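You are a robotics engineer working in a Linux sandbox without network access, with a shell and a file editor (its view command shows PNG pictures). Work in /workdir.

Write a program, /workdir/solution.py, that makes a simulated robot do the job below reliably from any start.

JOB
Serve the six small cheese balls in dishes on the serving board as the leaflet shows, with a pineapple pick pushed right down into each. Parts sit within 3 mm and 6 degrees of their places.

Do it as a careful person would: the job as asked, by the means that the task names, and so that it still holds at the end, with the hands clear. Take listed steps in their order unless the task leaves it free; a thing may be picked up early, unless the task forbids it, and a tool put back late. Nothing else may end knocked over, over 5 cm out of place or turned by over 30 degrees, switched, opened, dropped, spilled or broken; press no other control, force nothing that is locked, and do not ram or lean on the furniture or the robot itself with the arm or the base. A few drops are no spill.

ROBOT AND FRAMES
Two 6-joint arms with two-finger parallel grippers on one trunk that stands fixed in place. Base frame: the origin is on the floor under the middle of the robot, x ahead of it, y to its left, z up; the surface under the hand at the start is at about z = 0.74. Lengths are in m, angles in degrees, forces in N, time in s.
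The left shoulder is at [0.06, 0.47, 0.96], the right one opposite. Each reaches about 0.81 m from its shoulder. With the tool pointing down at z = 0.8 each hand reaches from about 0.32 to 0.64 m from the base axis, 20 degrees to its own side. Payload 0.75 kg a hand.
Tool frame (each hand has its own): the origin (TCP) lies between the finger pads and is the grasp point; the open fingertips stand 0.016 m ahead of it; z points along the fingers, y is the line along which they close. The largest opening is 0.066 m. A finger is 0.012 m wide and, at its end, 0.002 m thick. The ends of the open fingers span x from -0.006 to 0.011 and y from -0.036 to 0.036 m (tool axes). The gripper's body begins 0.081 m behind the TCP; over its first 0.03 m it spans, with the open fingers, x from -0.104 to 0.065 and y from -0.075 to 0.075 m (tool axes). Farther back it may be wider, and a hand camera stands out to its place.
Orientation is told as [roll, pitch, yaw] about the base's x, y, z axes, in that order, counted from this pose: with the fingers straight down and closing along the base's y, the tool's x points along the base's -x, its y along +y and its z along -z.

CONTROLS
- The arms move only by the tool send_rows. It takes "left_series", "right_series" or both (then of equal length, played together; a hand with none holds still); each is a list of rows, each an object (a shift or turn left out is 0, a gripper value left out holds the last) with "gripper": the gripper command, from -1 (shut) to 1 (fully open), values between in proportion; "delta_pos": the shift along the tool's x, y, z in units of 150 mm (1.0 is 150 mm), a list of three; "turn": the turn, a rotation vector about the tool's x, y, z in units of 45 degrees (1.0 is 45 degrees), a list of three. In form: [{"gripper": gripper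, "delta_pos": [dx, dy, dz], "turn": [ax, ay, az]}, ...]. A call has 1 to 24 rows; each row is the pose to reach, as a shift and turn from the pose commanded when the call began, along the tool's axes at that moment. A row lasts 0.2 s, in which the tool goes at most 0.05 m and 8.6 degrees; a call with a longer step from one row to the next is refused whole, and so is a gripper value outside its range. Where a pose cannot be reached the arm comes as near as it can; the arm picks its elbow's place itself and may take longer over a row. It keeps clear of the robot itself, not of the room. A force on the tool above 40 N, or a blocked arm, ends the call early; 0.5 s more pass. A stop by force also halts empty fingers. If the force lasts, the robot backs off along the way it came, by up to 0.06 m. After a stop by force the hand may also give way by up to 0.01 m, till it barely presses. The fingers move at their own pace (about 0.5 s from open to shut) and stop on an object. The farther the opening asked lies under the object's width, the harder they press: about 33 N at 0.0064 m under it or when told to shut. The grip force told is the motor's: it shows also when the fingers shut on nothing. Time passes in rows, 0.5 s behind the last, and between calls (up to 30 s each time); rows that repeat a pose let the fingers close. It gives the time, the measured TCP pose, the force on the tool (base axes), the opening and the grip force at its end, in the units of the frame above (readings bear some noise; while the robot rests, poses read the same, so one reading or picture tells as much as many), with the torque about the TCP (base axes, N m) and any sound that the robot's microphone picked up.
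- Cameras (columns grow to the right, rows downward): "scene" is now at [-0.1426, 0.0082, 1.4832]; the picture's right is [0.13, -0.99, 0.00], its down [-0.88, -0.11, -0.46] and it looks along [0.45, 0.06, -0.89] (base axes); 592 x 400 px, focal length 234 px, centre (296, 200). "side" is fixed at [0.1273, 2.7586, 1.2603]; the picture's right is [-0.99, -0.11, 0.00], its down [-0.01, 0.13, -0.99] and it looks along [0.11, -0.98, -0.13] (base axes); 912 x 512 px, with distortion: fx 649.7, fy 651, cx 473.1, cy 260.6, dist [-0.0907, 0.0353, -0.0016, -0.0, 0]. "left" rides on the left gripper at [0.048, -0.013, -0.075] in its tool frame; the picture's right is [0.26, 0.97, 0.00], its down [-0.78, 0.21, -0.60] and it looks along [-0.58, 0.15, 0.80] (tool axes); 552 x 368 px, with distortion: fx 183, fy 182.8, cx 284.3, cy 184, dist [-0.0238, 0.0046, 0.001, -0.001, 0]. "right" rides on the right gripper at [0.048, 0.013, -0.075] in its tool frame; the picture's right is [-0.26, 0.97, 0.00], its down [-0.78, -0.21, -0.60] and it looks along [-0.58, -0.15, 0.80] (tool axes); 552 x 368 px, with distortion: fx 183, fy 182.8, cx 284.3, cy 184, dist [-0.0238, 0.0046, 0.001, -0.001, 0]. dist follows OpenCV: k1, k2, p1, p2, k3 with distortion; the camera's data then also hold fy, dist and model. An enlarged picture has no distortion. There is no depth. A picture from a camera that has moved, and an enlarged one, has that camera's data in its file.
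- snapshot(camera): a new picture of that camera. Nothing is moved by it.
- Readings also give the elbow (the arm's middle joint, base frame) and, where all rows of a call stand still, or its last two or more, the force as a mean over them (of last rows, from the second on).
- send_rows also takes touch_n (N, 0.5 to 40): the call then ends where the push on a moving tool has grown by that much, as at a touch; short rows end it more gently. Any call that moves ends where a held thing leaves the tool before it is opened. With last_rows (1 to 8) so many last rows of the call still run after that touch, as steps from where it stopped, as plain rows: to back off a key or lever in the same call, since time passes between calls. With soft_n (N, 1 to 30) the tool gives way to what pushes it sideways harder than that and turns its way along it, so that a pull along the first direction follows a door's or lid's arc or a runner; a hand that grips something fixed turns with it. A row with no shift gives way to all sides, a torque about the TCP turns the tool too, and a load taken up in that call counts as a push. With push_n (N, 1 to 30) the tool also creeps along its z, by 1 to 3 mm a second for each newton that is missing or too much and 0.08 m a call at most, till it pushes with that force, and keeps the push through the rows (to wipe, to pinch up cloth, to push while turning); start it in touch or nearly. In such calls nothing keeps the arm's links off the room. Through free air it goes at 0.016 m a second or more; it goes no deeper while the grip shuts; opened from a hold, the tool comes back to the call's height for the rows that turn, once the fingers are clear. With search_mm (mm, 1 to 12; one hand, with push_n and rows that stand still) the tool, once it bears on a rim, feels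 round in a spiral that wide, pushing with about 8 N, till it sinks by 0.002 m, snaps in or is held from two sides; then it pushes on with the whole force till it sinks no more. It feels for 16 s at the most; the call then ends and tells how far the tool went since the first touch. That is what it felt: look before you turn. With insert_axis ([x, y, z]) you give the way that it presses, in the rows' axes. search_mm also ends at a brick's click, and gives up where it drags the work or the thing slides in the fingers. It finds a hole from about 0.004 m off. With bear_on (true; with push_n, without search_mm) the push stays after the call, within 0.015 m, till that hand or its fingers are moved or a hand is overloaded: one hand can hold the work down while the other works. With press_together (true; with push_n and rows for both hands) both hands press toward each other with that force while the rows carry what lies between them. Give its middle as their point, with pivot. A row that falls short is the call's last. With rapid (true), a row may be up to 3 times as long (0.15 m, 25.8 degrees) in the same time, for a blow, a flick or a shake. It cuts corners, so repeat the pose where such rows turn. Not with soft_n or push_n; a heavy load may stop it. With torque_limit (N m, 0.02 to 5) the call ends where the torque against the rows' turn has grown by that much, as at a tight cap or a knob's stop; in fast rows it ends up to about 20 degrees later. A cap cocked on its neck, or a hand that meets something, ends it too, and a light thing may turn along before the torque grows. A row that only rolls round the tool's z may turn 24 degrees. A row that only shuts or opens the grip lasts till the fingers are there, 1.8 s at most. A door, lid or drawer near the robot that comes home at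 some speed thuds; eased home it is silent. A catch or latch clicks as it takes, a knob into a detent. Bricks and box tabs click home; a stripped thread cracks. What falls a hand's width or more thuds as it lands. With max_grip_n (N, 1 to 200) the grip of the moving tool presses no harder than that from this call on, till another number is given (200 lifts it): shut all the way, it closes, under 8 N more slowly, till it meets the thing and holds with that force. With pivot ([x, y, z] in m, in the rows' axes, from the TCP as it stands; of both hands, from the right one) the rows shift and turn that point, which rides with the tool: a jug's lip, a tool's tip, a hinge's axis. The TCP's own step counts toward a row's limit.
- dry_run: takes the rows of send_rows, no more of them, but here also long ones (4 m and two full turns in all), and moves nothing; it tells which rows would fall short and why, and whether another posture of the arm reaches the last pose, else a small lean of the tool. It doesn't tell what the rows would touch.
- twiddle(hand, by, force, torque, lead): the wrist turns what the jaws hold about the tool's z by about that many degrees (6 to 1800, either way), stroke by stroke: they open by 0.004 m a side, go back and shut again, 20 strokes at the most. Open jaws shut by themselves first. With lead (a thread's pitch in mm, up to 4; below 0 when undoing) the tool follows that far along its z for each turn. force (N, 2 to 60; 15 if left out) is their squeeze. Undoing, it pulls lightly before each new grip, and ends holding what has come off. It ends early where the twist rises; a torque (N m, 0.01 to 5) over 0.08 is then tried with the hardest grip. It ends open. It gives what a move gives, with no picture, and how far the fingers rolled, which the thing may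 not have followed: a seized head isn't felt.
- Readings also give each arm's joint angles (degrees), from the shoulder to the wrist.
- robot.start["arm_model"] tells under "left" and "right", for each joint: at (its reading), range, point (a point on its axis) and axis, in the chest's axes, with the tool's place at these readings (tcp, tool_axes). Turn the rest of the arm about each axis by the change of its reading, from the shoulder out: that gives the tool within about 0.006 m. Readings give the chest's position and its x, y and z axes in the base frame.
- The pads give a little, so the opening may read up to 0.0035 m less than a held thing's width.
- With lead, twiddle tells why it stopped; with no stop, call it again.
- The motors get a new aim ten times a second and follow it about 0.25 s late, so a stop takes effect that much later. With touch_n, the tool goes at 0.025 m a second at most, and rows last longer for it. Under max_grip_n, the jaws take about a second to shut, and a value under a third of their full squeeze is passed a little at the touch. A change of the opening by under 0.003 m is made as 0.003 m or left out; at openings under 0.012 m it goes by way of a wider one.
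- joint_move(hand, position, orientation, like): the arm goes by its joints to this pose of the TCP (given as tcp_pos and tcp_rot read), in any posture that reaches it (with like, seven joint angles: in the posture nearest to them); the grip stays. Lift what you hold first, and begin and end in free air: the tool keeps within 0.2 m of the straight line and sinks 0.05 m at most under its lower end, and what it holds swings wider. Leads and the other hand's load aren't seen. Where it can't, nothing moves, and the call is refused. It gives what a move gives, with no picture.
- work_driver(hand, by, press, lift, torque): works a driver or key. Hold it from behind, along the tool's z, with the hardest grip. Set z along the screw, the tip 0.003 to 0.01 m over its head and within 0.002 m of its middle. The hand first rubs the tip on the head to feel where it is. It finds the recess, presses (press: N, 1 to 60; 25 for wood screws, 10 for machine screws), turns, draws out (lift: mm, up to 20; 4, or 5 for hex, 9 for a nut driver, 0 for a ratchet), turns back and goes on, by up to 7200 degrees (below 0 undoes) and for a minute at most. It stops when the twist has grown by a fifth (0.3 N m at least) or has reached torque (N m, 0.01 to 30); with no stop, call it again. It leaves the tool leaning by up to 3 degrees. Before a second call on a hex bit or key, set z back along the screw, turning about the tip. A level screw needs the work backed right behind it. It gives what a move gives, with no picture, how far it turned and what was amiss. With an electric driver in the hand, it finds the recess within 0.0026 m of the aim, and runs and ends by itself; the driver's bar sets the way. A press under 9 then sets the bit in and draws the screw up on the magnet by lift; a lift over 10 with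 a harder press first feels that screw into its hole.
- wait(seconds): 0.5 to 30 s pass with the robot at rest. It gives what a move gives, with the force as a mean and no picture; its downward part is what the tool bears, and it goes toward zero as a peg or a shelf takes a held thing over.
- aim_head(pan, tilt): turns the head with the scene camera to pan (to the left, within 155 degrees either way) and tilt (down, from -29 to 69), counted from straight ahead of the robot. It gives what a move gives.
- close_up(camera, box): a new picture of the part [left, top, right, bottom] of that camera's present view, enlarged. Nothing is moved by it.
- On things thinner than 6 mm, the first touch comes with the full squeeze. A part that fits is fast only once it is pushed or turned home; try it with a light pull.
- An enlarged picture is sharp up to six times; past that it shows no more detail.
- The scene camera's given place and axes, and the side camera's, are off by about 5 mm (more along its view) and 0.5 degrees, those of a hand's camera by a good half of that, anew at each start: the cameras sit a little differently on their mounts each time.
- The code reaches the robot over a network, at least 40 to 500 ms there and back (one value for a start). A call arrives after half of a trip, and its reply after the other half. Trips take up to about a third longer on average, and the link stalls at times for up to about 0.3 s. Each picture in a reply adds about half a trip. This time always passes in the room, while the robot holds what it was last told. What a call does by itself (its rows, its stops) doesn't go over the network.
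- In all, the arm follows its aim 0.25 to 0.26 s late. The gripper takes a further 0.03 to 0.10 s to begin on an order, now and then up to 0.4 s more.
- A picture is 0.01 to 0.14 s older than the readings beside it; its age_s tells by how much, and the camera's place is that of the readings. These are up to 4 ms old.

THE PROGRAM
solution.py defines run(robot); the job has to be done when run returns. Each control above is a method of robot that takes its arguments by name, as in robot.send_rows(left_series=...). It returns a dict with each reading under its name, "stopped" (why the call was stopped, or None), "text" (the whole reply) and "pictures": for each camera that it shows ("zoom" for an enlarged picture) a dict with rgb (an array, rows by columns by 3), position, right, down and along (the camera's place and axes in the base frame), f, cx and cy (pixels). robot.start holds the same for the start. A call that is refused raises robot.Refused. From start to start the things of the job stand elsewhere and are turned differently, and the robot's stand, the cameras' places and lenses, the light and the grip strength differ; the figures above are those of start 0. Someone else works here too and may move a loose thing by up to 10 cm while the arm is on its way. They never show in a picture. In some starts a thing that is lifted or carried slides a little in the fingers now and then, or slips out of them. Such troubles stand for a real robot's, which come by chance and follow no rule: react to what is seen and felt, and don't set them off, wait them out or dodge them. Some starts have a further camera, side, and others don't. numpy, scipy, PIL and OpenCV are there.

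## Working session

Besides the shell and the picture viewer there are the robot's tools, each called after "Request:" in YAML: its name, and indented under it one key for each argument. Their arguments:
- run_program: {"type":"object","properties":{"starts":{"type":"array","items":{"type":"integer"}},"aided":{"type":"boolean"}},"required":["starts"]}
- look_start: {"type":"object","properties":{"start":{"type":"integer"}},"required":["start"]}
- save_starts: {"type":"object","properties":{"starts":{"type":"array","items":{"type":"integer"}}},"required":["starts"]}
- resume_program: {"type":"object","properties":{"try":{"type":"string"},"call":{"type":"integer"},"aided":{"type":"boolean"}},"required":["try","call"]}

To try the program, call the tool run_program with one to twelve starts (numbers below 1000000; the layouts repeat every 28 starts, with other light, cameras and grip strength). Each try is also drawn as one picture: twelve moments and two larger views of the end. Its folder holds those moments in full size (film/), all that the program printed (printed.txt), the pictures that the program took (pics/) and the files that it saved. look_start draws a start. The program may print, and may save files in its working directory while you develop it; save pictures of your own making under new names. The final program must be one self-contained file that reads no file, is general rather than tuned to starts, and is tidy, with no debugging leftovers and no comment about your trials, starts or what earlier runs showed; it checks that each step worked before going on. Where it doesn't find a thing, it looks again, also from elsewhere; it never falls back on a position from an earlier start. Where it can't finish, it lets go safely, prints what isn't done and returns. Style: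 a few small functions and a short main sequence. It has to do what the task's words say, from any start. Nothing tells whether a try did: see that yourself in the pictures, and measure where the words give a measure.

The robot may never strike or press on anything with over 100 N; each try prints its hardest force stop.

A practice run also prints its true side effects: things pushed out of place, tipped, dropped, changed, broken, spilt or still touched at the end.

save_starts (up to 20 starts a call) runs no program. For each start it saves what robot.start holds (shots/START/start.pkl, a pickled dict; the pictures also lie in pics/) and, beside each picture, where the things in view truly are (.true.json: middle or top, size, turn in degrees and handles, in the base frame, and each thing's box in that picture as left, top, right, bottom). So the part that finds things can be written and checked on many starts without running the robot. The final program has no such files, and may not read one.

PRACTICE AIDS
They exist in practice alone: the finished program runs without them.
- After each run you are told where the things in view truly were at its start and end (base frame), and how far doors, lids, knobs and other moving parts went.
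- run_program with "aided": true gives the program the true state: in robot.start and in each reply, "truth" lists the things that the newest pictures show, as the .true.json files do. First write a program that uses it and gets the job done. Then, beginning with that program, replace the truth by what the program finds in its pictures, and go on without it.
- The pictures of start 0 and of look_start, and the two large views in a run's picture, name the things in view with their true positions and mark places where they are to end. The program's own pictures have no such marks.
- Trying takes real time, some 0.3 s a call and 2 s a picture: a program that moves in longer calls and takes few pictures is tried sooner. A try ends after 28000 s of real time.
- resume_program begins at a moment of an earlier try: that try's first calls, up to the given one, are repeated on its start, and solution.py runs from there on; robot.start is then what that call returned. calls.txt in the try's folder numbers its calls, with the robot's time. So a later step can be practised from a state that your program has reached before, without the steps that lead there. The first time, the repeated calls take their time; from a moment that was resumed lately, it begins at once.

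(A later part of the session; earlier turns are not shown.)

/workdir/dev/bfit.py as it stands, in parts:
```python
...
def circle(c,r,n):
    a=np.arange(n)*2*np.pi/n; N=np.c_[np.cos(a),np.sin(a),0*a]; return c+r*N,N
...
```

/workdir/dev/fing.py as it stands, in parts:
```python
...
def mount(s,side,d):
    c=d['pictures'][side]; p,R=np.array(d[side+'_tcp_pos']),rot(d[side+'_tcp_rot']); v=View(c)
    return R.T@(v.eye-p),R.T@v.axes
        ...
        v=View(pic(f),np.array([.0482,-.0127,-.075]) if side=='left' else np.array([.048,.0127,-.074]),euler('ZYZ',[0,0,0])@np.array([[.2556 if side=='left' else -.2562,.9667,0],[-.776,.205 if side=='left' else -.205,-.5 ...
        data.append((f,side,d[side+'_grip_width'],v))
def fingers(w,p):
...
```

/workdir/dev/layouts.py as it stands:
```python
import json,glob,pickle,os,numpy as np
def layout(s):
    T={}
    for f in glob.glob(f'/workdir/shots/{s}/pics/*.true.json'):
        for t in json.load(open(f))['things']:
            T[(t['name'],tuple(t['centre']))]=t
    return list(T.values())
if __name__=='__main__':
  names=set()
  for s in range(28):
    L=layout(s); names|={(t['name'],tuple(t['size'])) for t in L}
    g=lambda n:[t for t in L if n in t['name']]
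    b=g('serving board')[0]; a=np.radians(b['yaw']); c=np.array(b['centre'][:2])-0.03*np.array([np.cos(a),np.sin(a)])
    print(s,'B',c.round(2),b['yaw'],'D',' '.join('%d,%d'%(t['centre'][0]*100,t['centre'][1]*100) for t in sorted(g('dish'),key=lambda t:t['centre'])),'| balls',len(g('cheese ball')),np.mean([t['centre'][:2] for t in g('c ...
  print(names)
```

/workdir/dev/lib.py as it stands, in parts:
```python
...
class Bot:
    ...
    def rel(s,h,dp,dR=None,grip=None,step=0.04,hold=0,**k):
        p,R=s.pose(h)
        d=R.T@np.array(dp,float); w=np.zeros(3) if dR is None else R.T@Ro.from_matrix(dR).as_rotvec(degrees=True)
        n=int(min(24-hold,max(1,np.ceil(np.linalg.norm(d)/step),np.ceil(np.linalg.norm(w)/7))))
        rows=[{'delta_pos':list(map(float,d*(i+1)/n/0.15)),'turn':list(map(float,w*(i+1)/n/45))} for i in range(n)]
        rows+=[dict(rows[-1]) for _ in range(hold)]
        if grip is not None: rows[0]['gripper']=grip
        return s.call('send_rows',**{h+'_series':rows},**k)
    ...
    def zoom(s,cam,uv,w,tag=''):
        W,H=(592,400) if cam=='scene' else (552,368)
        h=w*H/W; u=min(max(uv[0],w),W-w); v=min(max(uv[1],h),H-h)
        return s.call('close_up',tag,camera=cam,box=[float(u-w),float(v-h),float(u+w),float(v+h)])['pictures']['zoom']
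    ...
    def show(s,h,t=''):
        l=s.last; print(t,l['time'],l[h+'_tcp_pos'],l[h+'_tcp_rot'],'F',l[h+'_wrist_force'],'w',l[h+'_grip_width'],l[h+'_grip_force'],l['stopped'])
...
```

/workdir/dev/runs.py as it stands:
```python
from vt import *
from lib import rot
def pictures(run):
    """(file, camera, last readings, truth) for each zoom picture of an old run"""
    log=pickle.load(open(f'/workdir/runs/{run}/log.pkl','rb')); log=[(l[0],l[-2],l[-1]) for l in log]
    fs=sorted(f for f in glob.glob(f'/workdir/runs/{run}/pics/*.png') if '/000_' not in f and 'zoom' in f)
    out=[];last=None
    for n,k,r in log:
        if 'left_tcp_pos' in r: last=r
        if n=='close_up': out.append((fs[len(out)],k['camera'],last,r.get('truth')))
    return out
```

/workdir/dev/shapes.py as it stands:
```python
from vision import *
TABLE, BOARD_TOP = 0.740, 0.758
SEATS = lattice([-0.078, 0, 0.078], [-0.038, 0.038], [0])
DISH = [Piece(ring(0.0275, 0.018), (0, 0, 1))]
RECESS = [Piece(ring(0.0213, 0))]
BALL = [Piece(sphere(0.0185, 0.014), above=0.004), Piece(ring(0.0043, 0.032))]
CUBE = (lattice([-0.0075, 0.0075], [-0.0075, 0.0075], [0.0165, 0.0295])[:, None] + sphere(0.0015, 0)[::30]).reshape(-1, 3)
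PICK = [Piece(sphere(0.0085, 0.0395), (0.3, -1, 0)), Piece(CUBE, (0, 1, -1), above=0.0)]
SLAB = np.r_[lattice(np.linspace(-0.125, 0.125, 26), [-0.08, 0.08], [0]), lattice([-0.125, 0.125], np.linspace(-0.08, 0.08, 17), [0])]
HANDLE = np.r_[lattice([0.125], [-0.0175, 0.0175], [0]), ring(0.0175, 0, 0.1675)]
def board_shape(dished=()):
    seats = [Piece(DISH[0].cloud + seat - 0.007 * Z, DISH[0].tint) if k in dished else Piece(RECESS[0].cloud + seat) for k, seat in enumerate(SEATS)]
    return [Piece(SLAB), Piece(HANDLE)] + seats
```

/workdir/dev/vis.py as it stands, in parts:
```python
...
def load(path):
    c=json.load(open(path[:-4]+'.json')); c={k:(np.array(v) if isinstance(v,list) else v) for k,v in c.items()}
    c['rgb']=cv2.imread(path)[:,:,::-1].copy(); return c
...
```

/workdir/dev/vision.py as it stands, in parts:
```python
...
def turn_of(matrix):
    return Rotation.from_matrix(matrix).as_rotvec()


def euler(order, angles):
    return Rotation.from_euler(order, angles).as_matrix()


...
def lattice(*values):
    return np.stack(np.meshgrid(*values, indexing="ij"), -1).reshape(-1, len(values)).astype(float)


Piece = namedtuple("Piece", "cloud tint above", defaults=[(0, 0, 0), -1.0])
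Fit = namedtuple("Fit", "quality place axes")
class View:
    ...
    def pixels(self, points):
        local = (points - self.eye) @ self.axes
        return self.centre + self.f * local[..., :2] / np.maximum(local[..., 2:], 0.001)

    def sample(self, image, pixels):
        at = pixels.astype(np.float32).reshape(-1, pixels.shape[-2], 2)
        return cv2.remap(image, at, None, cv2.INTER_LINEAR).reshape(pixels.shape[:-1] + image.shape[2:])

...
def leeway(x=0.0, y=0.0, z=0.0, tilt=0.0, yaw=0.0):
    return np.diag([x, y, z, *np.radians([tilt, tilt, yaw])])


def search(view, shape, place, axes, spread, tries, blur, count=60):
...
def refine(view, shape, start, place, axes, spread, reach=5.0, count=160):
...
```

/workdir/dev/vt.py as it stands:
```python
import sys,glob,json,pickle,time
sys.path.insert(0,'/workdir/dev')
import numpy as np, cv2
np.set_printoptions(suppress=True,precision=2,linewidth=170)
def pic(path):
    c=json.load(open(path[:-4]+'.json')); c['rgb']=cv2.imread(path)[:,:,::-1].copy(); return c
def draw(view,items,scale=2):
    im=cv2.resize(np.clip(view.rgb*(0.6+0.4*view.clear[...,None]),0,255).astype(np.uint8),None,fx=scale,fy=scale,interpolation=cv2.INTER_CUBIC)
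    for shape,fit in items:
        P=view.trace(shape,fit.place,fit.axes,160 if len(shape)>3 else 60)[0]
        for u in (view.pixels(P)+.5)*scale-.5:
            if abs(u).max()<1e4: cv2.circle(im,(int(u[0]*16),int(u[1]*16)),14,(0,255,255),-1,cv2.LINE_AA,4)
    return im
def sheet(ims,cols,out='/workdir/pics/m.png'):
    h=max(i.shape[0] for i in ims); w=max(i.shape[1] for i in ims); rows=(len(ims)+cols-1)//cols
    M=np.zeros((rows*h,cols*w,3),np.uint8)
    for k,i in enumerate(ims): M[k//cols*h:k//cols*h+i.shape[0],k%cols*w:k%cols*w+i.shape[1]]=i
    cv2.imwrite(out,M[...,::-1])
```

View /workdir/pics/m.png

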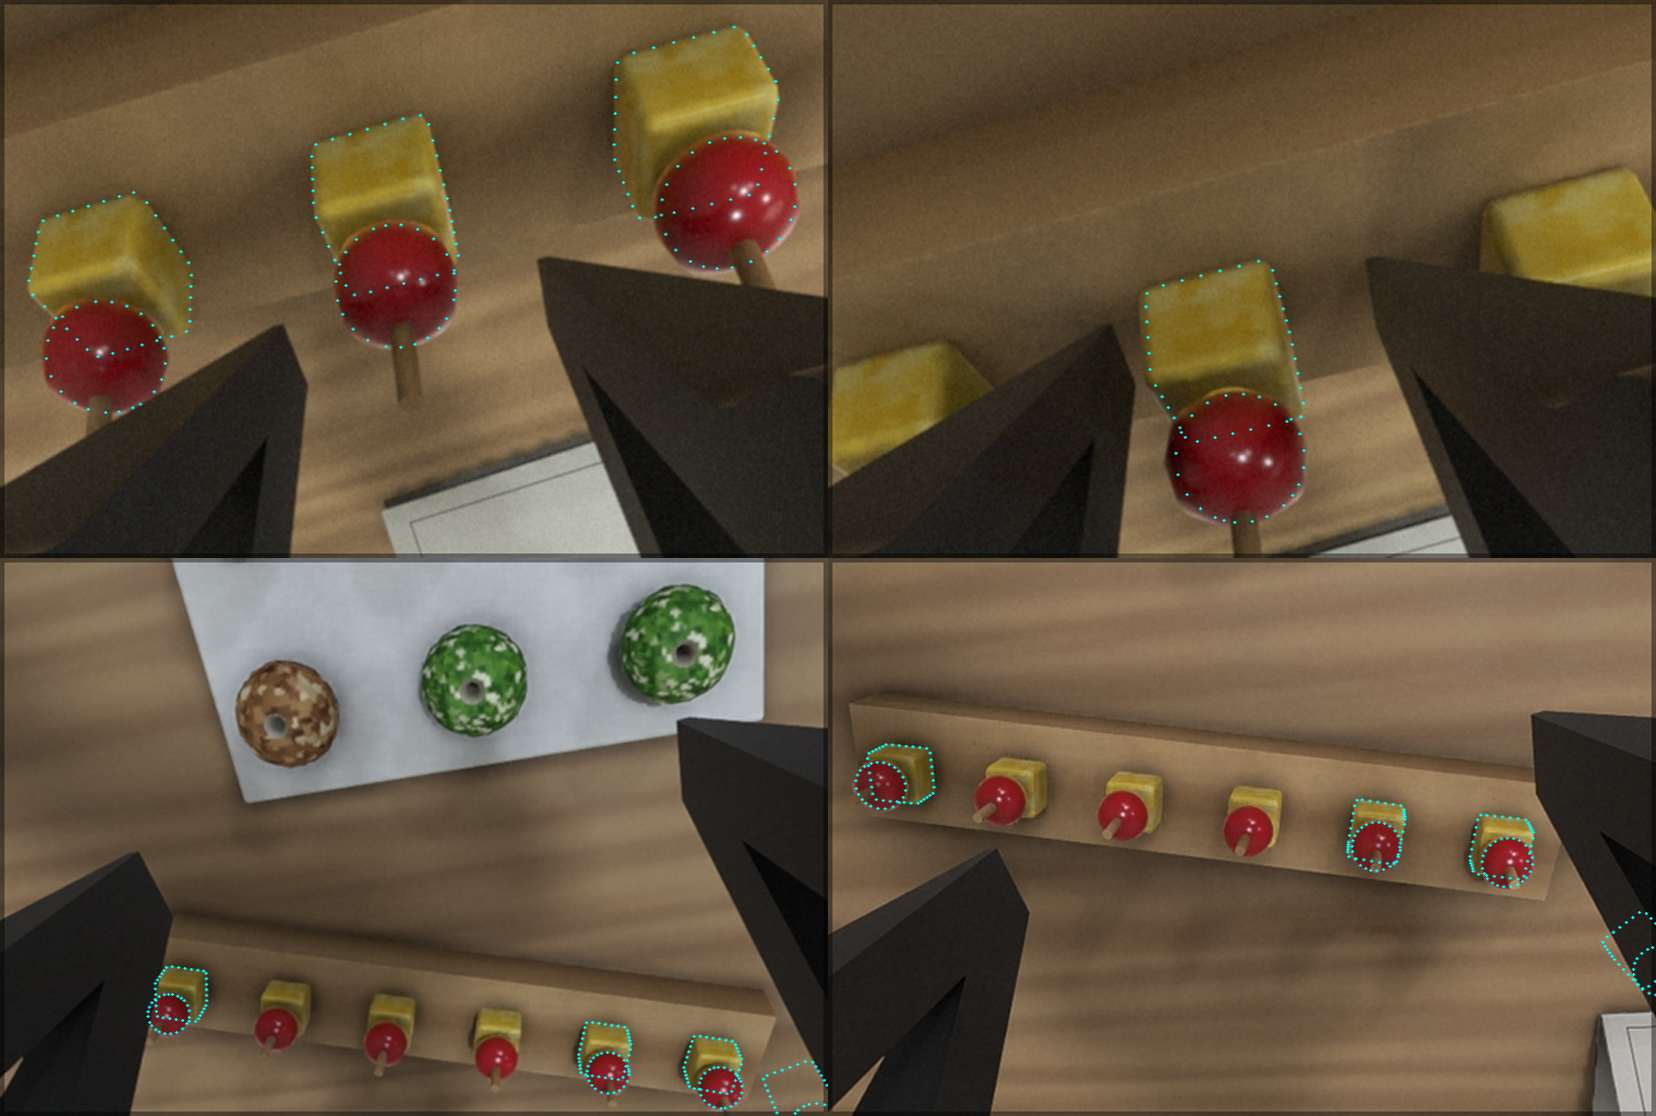

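```bash
cd /workdir; cat > dev/t3.py <<'E'
from runs import *
from shapes import *
from layouts import layout
ims=[]
for s in (35,48,69,89,110,37):
    z=sorted(glob.glob(f'runs/013_start{s}/pics/*zoom.png')); v=View(pic(z[0]))
    G=lattice(np.arange(1.0,0.2,-0.002),np.arange(0.7,-0.5,-0.002),[TABLE]).reshape(400,600,3)
    im=v.sample(v.rgb,v.pixels(G)).astype(np.uint8); im[::50,::3]=(0,255,255); im[::3,::50]=(0,255,255); ims.append(im)
sheet(ims,3)
E
python dev/t3.py
```

```text
(no output)
```

View /workdir/pics/m.png

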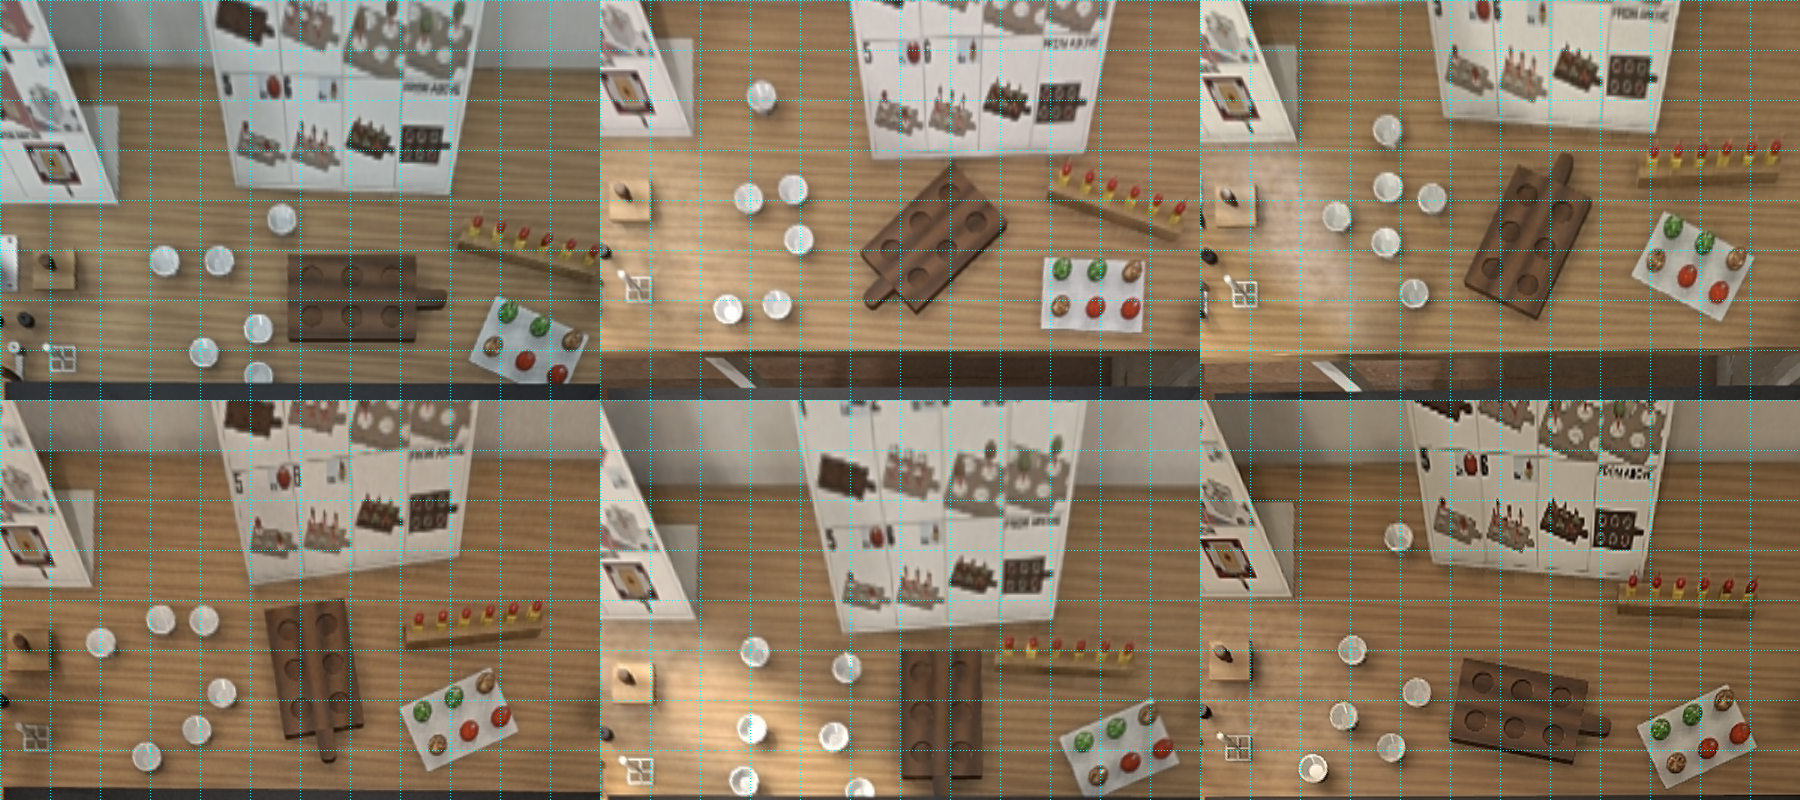

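```bash
cd /workdir; cat > dev/t4.py <<'E'
from runs import *
from shapes import *
ims=[]
for s in (35,48,69,89,110,37):
    z=sorted(glob.glob(f'runs/013_start{s}/pics/*zoom.png')); v=View(pic(z[0])); best=None
    for lean in (10,15,20,25,30):
      for w,h in ((.21,.297),(.21,.32),(.21,.34)):
        sh=[Piece(lattice([0],[-w,w],[0,h])@euler('y',np.radians(lean)).T,(0,0,1))]
        sp=leeway(.13,.07,yaw=12)[[0,1,5]]; p=np.array([.66,0.02,TABLE])
        f=refine(v,sh,search(v,sh,p,LEVEL,sp,6000,1.5),p,LEVEL,sp)
        if best is None or f.quality>best[0].quality: best=(f,sh,lean,w,h)
    print(s,best[0].quality,best[0].place*100,np.degrees(turn_of(best[0].axes)),best[2:])
    ims.append(draw(v,[(best[1],best[0])],2)[100:500,350:850])
sheet(ims,3)
E
python dev/t4.py
```

```text
35 0.7724222 [61.86  1.6  74.  ] [ 0.    0.   -1.86] (15, 0.21, 0.32)
48 0.84288263 [70.92 -5.18 74.  ] [0.   0.   0.97] (20, 0.21, 0.297)
69 0.8333462 [77.27 -0.06 74.  ] [ 0.    0.   -3.89] (20, 0.21, 0.297)
89 0.80635375 [67.56 -0.45 74.  ] [0.  0.  6.3] (20, 0.21, 0.297)
110 0.7389587 [57.36  1.1  74.  ] [0.   0.   2.47] (20, 0.21, 0.297)
37 0.81138 [67.31  2.59 74.  ] [ 0.    0.   -5.18] (20, 0.21, 0.297)
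```

View /workdir/pics/m.png

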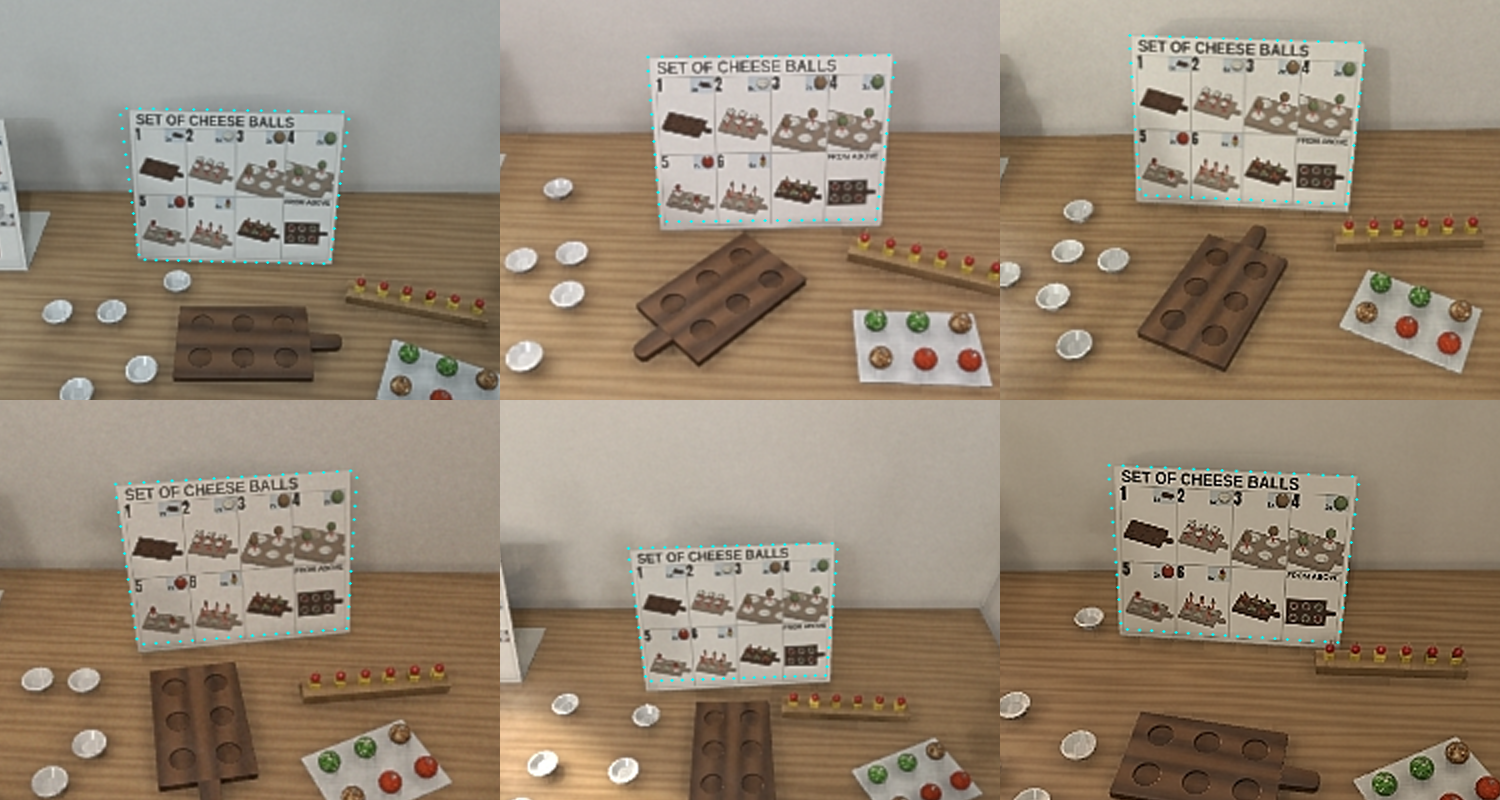

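```bash
cd /workdir; cat > dev/main.py <<'E'
"""Serves six cheese balls in dishes on the board and pushes a pineapple pick into each.

Everything is found by fitting known outlines to the edges in a picture. The head camera tells roughly where
things are; the hand cameras, calibrated on the board, measure each part, its seat and the result from close by.
Lengths are in metres and angles in radians; a hand's place is the point between the ends of its fingers.
"""
import copy
from collections import namedtuple

import cv2
import numpy as np
from scipy.optimize import least_squares
from scipy.spatial.transform import Rotation
from scipy.stats import qmc

X, Y, Z = LEVEL = np.eye(3)
DEGREE = np.pi / 180
norm = np.linalg.norm


class Trouble(Exception):
    """A step did not work; it is tried again after a fresh look."""


class Stuck(Exception):
    """The job cannot be finished."""


# ---------------------------------------------------------------- geometry

def turn(vector):
    return Rotation.from_rotvec(vector).as_matrix()


def turn_of(matrix):
    return Rotation.from_matrix(matrix).as_rotvec()


def euler(order, *angles):
    return Rotation.from_euler(order, np.stack(np.broadcast_arrays(*angles), -1)).as_matrix()


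def heading(axes):
    return np.arctan2(axes[1, 0], axes[0, 0])


def uprighting(axes):
    """The rotation vector that stands these axes upright."""
    return np.cross(axes[:, 2], Z)


def lattice(*values):
    return np.stack(np.meshgrid(*values, indexing="ij"), -1).reshape(-1, len(values)).astype(float)


def ring(radius, centre):
    angle = np.linspace(0, 2 * np.pi, 72, endpoint=False)
    return centre + radius * np.c_[np.cos(angle), np.sin(angle), 0 * angle]


def sphere(radius, count=900):
    height, angle = np.linspace(-1, 1, count), 2.39996 * np.arange(count)
    wide = np.sqrt(1 - height**2)
    return radius * np.c_[wide * np.cos(angle), wide * np.sin(angle), height]


# ---------------------------------------------------------------- the things

# A convex cloud of points; the colour direction in which its inside exceeds its surround; the height from which
# its outline counts.
Piece = namedtuple("Piece", "cloud tint above", defaults=[(0, 0, 0), -1.0])
Fit = namedtuple("Fit", "place axes quality", defaults=[1.0])

TABLE, BOARD_TOP = 0.740, 0.758
SEATS = lattice([-0.078, 0, 0.078], [-0.038, 0.038], [0])
RECESS = Piece(ring(0.0213, 0))
SLAB = Piece(np.r_[lattice(np.linspace(-0.125, 0.125, 26), [-0.08, 0.08], [0]),
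                   lattice([-0.125, 0.125], np.linspace(-0.08, 0.08, 17), [0])])
HANDLE = Piece(np.r_[lattice([0.125], [-0.0175, 0.0175], [0]), ring(0.0175, 0.1675 * X)])
LEAFLET = Piece(lattice([0], [-0.21, 0.21], [0, 0.305]) @ turn(20 * DEGREE * Y).T, (0, 0, 1))
RIM = Piece(ring(0.0275, 0), (0, 0, 1))
COAT, HOLE = Piece(sphere(0.0185), above=-0.01), Piece(ring(0.0043, 0.018 * Z))
CHERRY = Piece(sphere(0.0083) + 0.017 * Z, (0.3, -1, 0))
CUBE = Piece((lattice([-0.0075, 0.0075], [-0.0075, 0.0075], [-0.0065, 0.0065])[:, None]
              + sphere(0.0015, 40)).reshape(-1, 3), (0, 1, -1))

# Heights are those of a part's middle (of a dish: its rim). foot and top: its extent below and above that.
# bite: how far the fingers reach past it. floor: how low they may go at a seat. entry: the height over the seat
# down to which the part is free. drop: the height over the seat at which it is let go. travel: the fingertips'
# height on the way.
Kind = namedtuple("Kind", "layer shape width opening squeeze bite loose seated foot top floor entry drop travel")
DISH = Kind(0, [RIM], width=0.055, opening=0.066, squeeze=8, bite=0.009, loose=0.758, seated=0.769,
            foot=0.018, top=0.0, floor=0.7595, entry=0.010, drop=0.001, travel=0.805)
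BALL = Kind(1, [COAT, HOLE], width=0.037, opening=0.043, squeeze=4, bite=0.005, loose=0.760, seated=0.773,
            foot=0.014, top=0.018, floor=0.7685, entry=0.008, drop=0.001, travel=0.825)
PICK = Kind(2, [CHERRY, CUBE], width=0.018, opening=0.030, squeeze=5, bite=0.004, loose=0.768, seated=0.799,
            foot=0.023, top=0.038, floor=0.788, entry=0.018, drop=-0.0015, travel=0.875)
LAYERS = [DISH, BALL, PICK]
STEPS = [("dish", DISH, range(6)), ("pecan ball", BALL, (0, 3)), ("chive ball", BALL, (2, 5)),
         ("paprika ball", BALL, (1, 4)), ("pick", PICK, range(6))]
Part = namedtuple("Part", "name kind place axes")


def board_shape(dished=()):
    seats = [Piece(RIM.cloud + seat + (DISH.seated - BOARD_TOP) * Z, RIM.tint) if k in dished
             else Piece(RECESS.cloud + seat) for k, seat in enumerate(SEATS)]
    return [SLAB, HANDLE] + seats


def body(kind, place, axes=LEVEL):
    """Points round all of a part."""
    return place + np.vstack([piece.cloud for piece in kind.shape] + [ring(kind.width / 4, -0.7 * kind.foot * Z)]) @ axes.T


def fingers(width, length):
    ends = np.array([[-0.00485, 0, 0], [0.00485, 0, 0], [0.00485, 0.0026, 0], [-0.00485, 0.0026, 0]])
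    slopes = np.array([[-0.343, 0.09, -1], [0.157, 0.09, -1], [0.225, 0.358, -1], [-0.343, 0.358, -1]])
    cloud = np.r_[ends, ends + length * slopes] + width / 2 * Y
    return [Piece(cloud * [1, side, 1], (-1, 0, 0), -0.026) for side in (1, -1)]


# ---------------------------------------------------------------- seeing

SCATTER = 2 * qmc.Halton(8, scramble=False).random(12000) - 1
FAINT = 0.02


class View:
    """An undistorted picture with its camera, and a mask of where nothing stands in the way."""

    def __init__(self, picture):
        self.rgb = picture["rgb"].astype(np.float32)
        self.eye = np.array(picture["position"])
        self.axes = np.array([picture[key] for key in ("right", "down", "along")]).T
        self.f, self.centre = picture["f"], np.array([picture["cx"], picture["cy"]]) - 0.5
        self.clear = np.zeros(self.rgb.shape[:2], np.float32)
        self.clear[3:-3, 3:-3] = 1
        self.slopes = {}

    def depth(self, points):
        return (points - self.eye) @ self.axes[:, 2]

    def pixels(self, points):
        local = (points - self.eye) @ self.axes
        return self.centre + self.f * local[..., :2] / np.maximum(local[..., 2:], 0.001)

    def at_height(self, point, height):
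        """The point at that height which shows where this one does."""
        return self.eye + (point - self.eye) * (height - self.eye[2]) / (point[2] - self.eye[2])

    def box(self, points):
        """The part of the picture, in its own proportions, that holds these points."""
        pixels, size = self.pixels(points), np.array(self.rgb.shape[1::-1])
        half = size / 2 * np.clip((np.ptp(pixels, axis=0) / size).max(), 0.2, 1)
        middle = np.clip((pixels.min(0) + pixels.max(0)) / 2, half, size - half)
        return np.r_[middle - half, middle + half].tolist()

    def hull(self, points):
        points = points[self.depth(points) > 0.005]
        if len(points) < 3:
            return points
        return points[cv2.convexHull(self.pixels(points).astype(np.float32), returnPoints=False)[:, 0]]

    def without(self, clouds, margin=0.002):
        """The same view with what these bodies cover masked out."""
        view = copy.copy(self)
        view.clear = self.clear.copy()
        for corners in map(self.hull, clouds):
            if len(corners) > 2:
                polygon = self.pixels(corners).astype(np.int32)
                cv2.fillConvexPoly(view.clear, polygon, 0)
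                cv2.polylines(view.clear, [polygon], True, 0, int(2 * margin * self.f / self.depth(corners).max()) + 1)
        return view

    def trace(self, shape, place, axes, count):
        """About count points along the shape's outlines, with their tangents and tints."""
        loops = [(self.hull(place + piece.cloud @ axes.T), piece) for piece in shape]
        loops = [(np.r_[loop, loop[:1]], piece) for loop, piece in loops if len(loop) > 2]
        runs = [np.r_[0, norm(np.diff(loop, axis=0), axis=1).cumsum()] for loop, _ in loops]
        if not runs:
            raise Trouble("the camera looks elsewhere")
        spacing, rows = sum(run[-1] for run in runs) / count, []
        for (loop, piece), run in zip(loops, runs):
            marks = np.linspace(0, run[-1], 2 * max(int(run[-1] / spacing), 8) + 1)
            points = np.array([np.interp(marks, run, values) for values in loop.T]).T
            middles, tangents = points[1::2], 0.05 * np.diff(points[::2], axis=0)
            row = np.c_[middles, tangents, np.tile(piece.tint, (len(middles), 1))]
            rows.append(row[(middles - place) @ axes[:, 2] > piece.above])
        return np.split(np.vstack(rows), 3, axis=1)

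    def normals(self, points, tangents):
        pixels = self.pixels(points)
        ahead = self.pixels(points + tangents) - pixels
        return pixels, ahead[..., ::-1] * [1, -1] / (norm(ahead, axis=-1, keepdims=True) + 1e-9)

    def contrast(self, pixels, normals, tints, blur):
        """The squared colour slope across an outline (none if it runs against the tint) and along it."""
        if blur not in self.slopes:
            soft = cv2.GaussianBlur(self.rgb, (0, 0), blur)
            scale = blur / 8 / (cv2.GaussianBlur(self.rgb.mean(2), (0, 0), 3 * blur + 3) + 15)[..., None]
            self.slopes[blur] = [cv2.Sobel(soft, cv2.CV_32F, *order) * scale for order in ((1, 0), (0, 1))]
        right, down = (sample(slope, pixels) for slope in self.slopes[blur])
        nx, ny = np.split(normals.astype(np.float32), 2, axis=-1)
        across, along = right * nx + down * ny, right * ny - down * nx
        return (across**2).sum(-1) * ((across * tints).sum(-1) <= 0), (along**2).sum(-1)

    def support(self, points, tangents, tints, blur):
        """How well the picture's edges follow an outline: about 1 if fully, about 0 by chance."""
        pixels, normals = self.normals(points, tangents)
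        across, along = self.contrast(pixels, normals, tints, blur)
        seen = sample(self.clear, pixels)
        votes = seen * (across - along) / (across + along + FAINT**2)
        return votes.sum(-1) / (0.8 * seen.sum(-1) + 0.2 * seen.shape[-1])


def sample(image, pixels):
    at = pixels.astype(np.float32).reshape(-1, pixels.shape[-2], 2)
    return cv2.remap(image, at, None, cv2.INTER_LINEAR).reshape(pixels.shape[:-1] + image.shape[2:])


def leeway(*shifts, turns=()):
    """The ways in which a pose may be off, each as far as it can: rows of a shift and a rotation vector."""
    return np.array([np.r_[shift, 0, 0, 0] for shift in shifts] + [np.r_[0, 0, 0, vector] for vector in turns])


def sway(view, points, middle, spread):
    """How far each way of the spread moves the points in the picture."""
    moved = points + 1e-3 * (spread[:, None, :3] + np.cross(spread[:, None, 3:], points - middle))
    return 1e3 * (view.pixels(moved) - view.pixels(points))


def search(view, shape, guess, spread, grain):
    """The best of many poses scattered round the guess, about a grain apart."""
    points, tangents, tints = view.trace(shape, guess.place, guess.axes, 24 * len(shape[:3]))
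    scale = view.f / max(norm(guess.place - view.eye), view.depth(guess.place))
    extents = np.median(norm(sway(view, points, guess.place, spread), axis=-1), axis=1) / (grain * scale)
    tries = int(np.prod(np.maximum(2 * extents, 1))) + 30
    moves = np.r_[np.zeros((1, 6)), SCATTER[:tries, np.argsort(np.argsort(-extents))] @ spread]
    places, turns = guess.place + moves[:, :3], turn(moves[:, 3:])
    back = turns.transpose(0, 2, 1)
    scores = view.support((points - guess.place) @ back + places[:, None], tangents @ back, tints,
                          max(round(1.2 * grain * scale) / 2, 1.0))
    best = scores.argmax()
    return moves[best], scores[best], max(1.5 * grain * scale, 3)


def refine(view, shape, guess, spread, move, reach):
    """Draws the moved outline onto the nearest edges, in ever narrower windows."""
    weights = np.linalg.lstsq(spread.T, move, rcond=None)[0]
    for window in np.geomspace(reach, 1.5, 6):
        place = guess.place + move[:3]
        points, tangents, tints = view.trace(shape, place, turn(move[3:]) @ guess.axes, 100 + 30 * len(shape))
        pixels, normals = view.normals(points, tangents)
        offsets = np.linspace(-2 * window, 2 * window, 25)
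        across, along = view.contrast(pixels[:, None] + offsets[:, None] * normals[:, None], normals[:, None],
                                      tints[:, None], 1.0)
        edge = np.maximum(across - along, 0)
        peak = (edge * np.exp(-(offsets / window)**2)).argmax(1)
        near = edge * np.exp(-0.5 * (offsets - offsets[peak, None])**2)
        misses = near @ offsets / (near.sum(1) + 1e-12)
        trust = sample(view.clear, pixels) * near.max(1) / (near.max(1) + FAINT**2)
        slopes = (sway(view, points, place, spread) * normals).sum(-1)
        change = np.zeros(len(spread))
        for _ in range(4):
            weighted = slopes * trust / (1 + (2.5 * (misses - change @ slopes) / window)**2)**2
            change = np.linalg.solve(weighted @ slopes.T + 16 * np.eye(len(spread)), weighted @ misses - 16 * weights)
        weights = weights + change
        move = weights @ spread
    place, axes = guess.place + move[:3], turn(move[3:]) @ guess.axes
    return Fit(place, axes, view.support(*view.trace(shape, place, axes, 200), 1.0))


def locate(view, shape, guess, spread, grain=0.001):
    move, _, reach = search(view, shape, guess, spread, grain)
    return refine(view, shape, guess, spread, move, reach)


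def spot(view, piece, height, least):
    """All places on the table where the piece shows at that height, the clearest first."""
    fits, spread, grain = [], leeway(0.021 * X, 0.021 * Y), 0.002 if piece is not CHERRY else 0.0015
    cells = lattice(np.arange(0.16, 0.9, 0.036), np.arange(-0.62, 0.66, 0.036), [height])
    for place in cells[(sample(view.clear, view.pixels(cells)) > 0) & (view.depth(cells) > 0.05)]:
        move, score, reach = search(view, [piece], Fit(place, LEVEL), spread, grain)
        if score > 0.7 * least:
            fits.append(refine(view, [piece], Fit(place, LEVEL), spread, move, reach))
    return distinct([fit for fit in fits if fit.quality > least], 0.9 * np.ptp(piece.cloud[:, 0]))


def distinct(fits, apart):
    kept = []
    for fit in sorted(fits, key=lambda fit: -fit.quality):
        if all(norm(fit.place - other.place) > apart for other in kept):
            kept.append(fit)
    return kept


def colours(view, centre, radius):
    """The logarithms of the colours that a round body shows."""
    disc = np.vstack([ring(share * radius, 0) for share in (0.25, 0.45, 0.65)]) @ view.axes.T
    return np.log(sample(view.rgb, view.pixels(centre + disc)) + 5)


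def name_of(view, kind, place):
    """What the colours at a place say it is; None if it is no part of that kind."""
    logs = colours(view, place + 0.017 * Z * (kind is PICK), kind.width / 2)
    red, green, blue = np.median(logs, axis=0)
    if kind is DISH:
        return "dish" if red - blue < 0.5 and green > 4 else None
    if kind is PICK:
        return "pick" if red - green > 0.7 else None
    if red - green < -0.05 and green - blue > 0.3:
        return "chive ball"
    if red - green > 0.75:
        return "paprika ball"
    return "pecan ball" if red - blue > 0.35 and logs[:, 1].std() > 0.15 else None


def find_board(view, dished):
    """Tries the board round the clearest recesses and dishes, at every heading."""
    seeds = spot(view, RECESS, BOARD_TOP, 0.6)[:5]
    if dished:
        seeds += [Fit(fit.place * [1, 1, 0] + BOARD_TOP * Z, LEVEL) for fit in spot(view, RIM, DISH.seated, 0.4)[:8]]
    shape, best = board_shape(dished), Fit(None, None, 0.0)
    for seed in seeds:
        for seat in SEATS:
            shifted = [piece._replace(cloud=piece.cloud - seat) for piece in shape]
            fit = locate(view, shifted, seed, leeway(0.002 * X, 0.002 * Y, turns=[np.pi * Z]), 0.002)
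            if fit.quality > best.quality:
                best = Fit(fit.place - fit.axes @ seat, fit.axes, fit.quality)
    return best


# ---------------------------------------------------------------- the arms

SHOULDERS = {"left": np.array([0.06, 0.47, 0.96]), "right": np.array([0.06, -0.47, 0.96])}
UPPER, FORE, HAND, TIP = np.hypot(0.3, 0.06), 0.3, 0.2, np.array([0.002, 0, 0.017])
DOWN, WRIST_TO_TOOL = np.diag([-1.0, 1, -1]), np.array([[0, 0, 1.0], [0, 1, 0], [-1, 0, 0]])
SAG, FRICTION = DEGREE * np.array([0, 1.25, 0.45]), DEGREE * np.array([0.12, 0.65, 0.5])
ERROR_SIZES = np.r_[DEGREE * np.array([1, 1, 1, 3, 3, 3, 0.5, 0.5, 0.5]), 0.015, 0.015, 0.005]


def attitude(yaw, lean):
    """The hand's axes with the fingers leaning out of the vertical toward yaw."""
    return euler("ZY", yaw, -lean) @ DOWN


def forward(q):
    """The TCP, from the shoulder, and the hand's axes at these joint angles."""
    upper, fore = euler("ZY", q[0], q[1]), euler("ZY", q[0], q[1] + q[2])
    axes = fore @ euler("XYX", *q[3:]) @ WRIST_TO_TOOL
    return UPPER * upper[:, 0] + FORE * fore[:, 0] + HAND * axes[:, 2], axes


def arm_angles(place, point):
    """Swing, lift and elbow that bring a point, given in the forearm's frame, to a place."""
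    (x, y, z), (ahead, aside, up) = place.T, point.T
    out, length = np.sqrt(np.maximum(x**2 + y**2 - aside**2, 1e-6)), np.hypot(ahead, up)
    bend = np.arccos(np.clip((out**2 + z**2 - UPPER**2 - length**2) / (2 * UPPER * length), -1, 1))
    lift = -np.arctan2(z, out) - np.arctan2(length * np.sin(bend), UPPER + length * np.cos(bend))
    return np.stack([np.arctan2(y, x) - np.arctan2(aside, out), lift, bend + np.arctan2(up, ahead)], -1)


def inverse(place, axes):
    q = arm_angles(place - HAND * axes[..., 2], FORE * X)
    wrist = np.swapaxes(euler("ZY", q[..., 0], q[..., 1] + q[..., 2]), -1, -2) @ axes @ WRIST_TO_TOOL.T
    return np.concatenate([q, Rotation.from_matrix(wrist).as_euler("XYX")], -1)


class Arm:
    """One arm, moved by where its fingertips truly are, with its joints' sag and friction made up for."""

    def __init__(self, robot, side):
        self.robot, self.side, self.shoulder = robot, side, SHOULDERS[side]
        self.errors = np.zeros(12)  # joint offsets, turn of the camera, shift against the head camera
        self.lags, self.wrist_lag = np.array([SAG + FRICTION, SAG - FRICTION]), np.zeros(3)
        self.load, self.aim, self.parked = None, None, False
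        self.note(robot.start)
        self.lens = View(robot.start["pictures"][side])
        place, axes = forward(self.q)
        self.mount = axes.T @ (self.lens.eye - self.shoulder - place), axes.T @ self.lens.axes
        self.eye = self.mount[0] - TIP

    def pose(self, q, errors):
        place, axes = forward(q + errors[:6])
        return self.shoulder + errors[9:] + place + axes @ TIP, axes

    def camera(self, q, errors):
        place, axes = self.pose(q, errors)
        axes = axes @ turn(errors[6:9])
        return place + axes @ self.eye, axes @ self.mount[1]

    def joints(self, place, axes):
        return inverse(place - axes @ TIP - self.shoulder - self.errors[9:], axes) - self.errors[:6]

    def settle(self, tcp, axes):
        self.q = inverse(tcp - self.shoulder, axes)
        self.place, self.axes = self.pose(self.q, self.errors)

    def note(self, reply):
        self.width = reply[self.side + "_grip_width"]
        self.settle(np.array(reply[self.side + "_tcp_pos"]),
                    euler("xyz", *np.radians(reply[self.side + "_tcp_rot"])) @ DOWN)

    def look(self, points=None, mask=True):
        """A picture, enlarged to these points, with the fingers masked out."""
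        self.lens.eye, self.lens.axes = self.camera(self.q, self.errors)
        box = [0, 0, *self.lens.rgb.shape[1::-1]] if points is None else self.lens.box(points)
        view = View(self.robot.close_up(camera=self.side, box=box)["pictures"]["zoom"])
        axes = view.axes @ self.mount[1].T
        self.settle(view.eye - axes @ self.mount[0], axes)
        view.eye, view.axes = self.camera(self.q, self.errors)
        return view.without([self.place + piece.cloud @ self.axes.T for piece in fingers(self.width, 0.075) if mask])

    def send(self, aims, width=None, **options):
        place, axes = self.aim
        rows = [{"delta_pos": (axes.T @ (p - place) / 0.15).tolist(),
                 "turn": (turn_of(axes.T @ a) / (45 * DEGREE)).tolist()} for p, a in aims]
        if width:
            rows[0]["gripper"] = min(width / 0.033 - 1, 1)
        reply = self.robot.send_rows(**{self.side + "_series": rows}, **options)
        self.note(reply)
        self.aim = aims[-1]
        if reply["stopped"]:
            self.aim = forward(self.q - np.r_[SAG, 0, 0, 0])
            raise Trouble(reply["stopped"])

    def grip(self, width, **options):
        self.send([self.aim], width, **options)

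    def path(self, place, axes, count):
        """Joint angles along the straight line to a pose; the wrist's joints turn evenly, so it never locks."""
        t = np.linspace(0, 1, count + 1)[:, None]
        share, offsets = t * t * (3 - 2 * t), self.errors[:6]
        wrist = (self.q + offsets + share * (self.joints(place, axes) - self.q))[:, 3:]
        tips = FORE * X + euler("XYX", *wrist.T) @ WRIST_TO_TOOL @ (HAND * Z + TIP)
        places = self.place + share * (place - self.place) - self.shoulder - self.errors[9:]
        return np.c_[arm_angles(places, tips), wrist] - offsets

    def step(self, place, axes, pace=0.025, free=True):
        """One move. In free air, what it misses by teaches the joints' lags."""
        attitudes = Rotation.from_matrix([forward(q)[1] for q in self.path(place, axes, 20)])
        spin = 20 * (attitudes[:-1].inv() * attitudes[1:]).magnitude().max()
        path = self.path(place, axes, int(max(1.5 * norm(place - self.place) / pace, spin / 0.09)) + 1)
        rates = np.diff(path[:, :3], axis=0)
        moving = np.abs(rates).sum(0) > DEGREE * np.array([0.025, 0.03, 0.04])
        lags = np.where(moving, np.where(rates > 0, self.lags[1], self.lags[0]), self.lags.mean(0))
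        aims = [forward(q - np.r_[lag, self.wrist_lag]) for q, lag in zip(path, np.r_[lags[:1], lags])]
        aims += aims[-1:] * 2
        self.parked = False
        for first in range(0, len(aims), 24):
            self.send(aims[first:first + 24])
        miss = np.clip(self.q - path[-1], -0.5 * DEGREE, 0.5 * DEGREE) * free
        for joint in np.flatnonzero(moving):
            way = int(rates[-1, joint] > 0)
            self.lags[[way, 1 - way], joint] += np.array([0.6, 0.25]) * miss[joint]
        self.wrist_lag += 0.3 * miss[3:]

    def go(self, place, axes, within=0.003, tries=7, **options):
        """Moves until the readings are within that distance of the place."""
        for _ in range(tries):
            aligned = norm(turn_of(self.axes.T @ axes)) < DEGREE
            if aligned and norm(place - self.place) < within:
                return
            self.step(place, self.axes if aligned else axes, **options)
        if norm(place - self.place) > within + 0.003:
            raise Trouble("the hand does not get there")

    def rise(self, height):
        if self.place[2] < height - 0.005:
            self.step(self.place + (height - self.place[2]) * Z, self.axes, pace=0.015)

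    def travel(self, place, axes, height):
        """Up to the height, across, and down to the place."""
        if norm((place - self.place)[:2]) > 0.03:
            self.rise(height)
            self.go(np.r_[place[:2], max(height, place[2])], axes, within=0.008)
        self.go(place, axes)

    def park(self):
        if self.parked:
            return
        place = self.shoulder + [0.24, 0, 0.09]
        if self.aim is not None:
            self.rise(0.88)
            self.step(place, attitude(0, 0))
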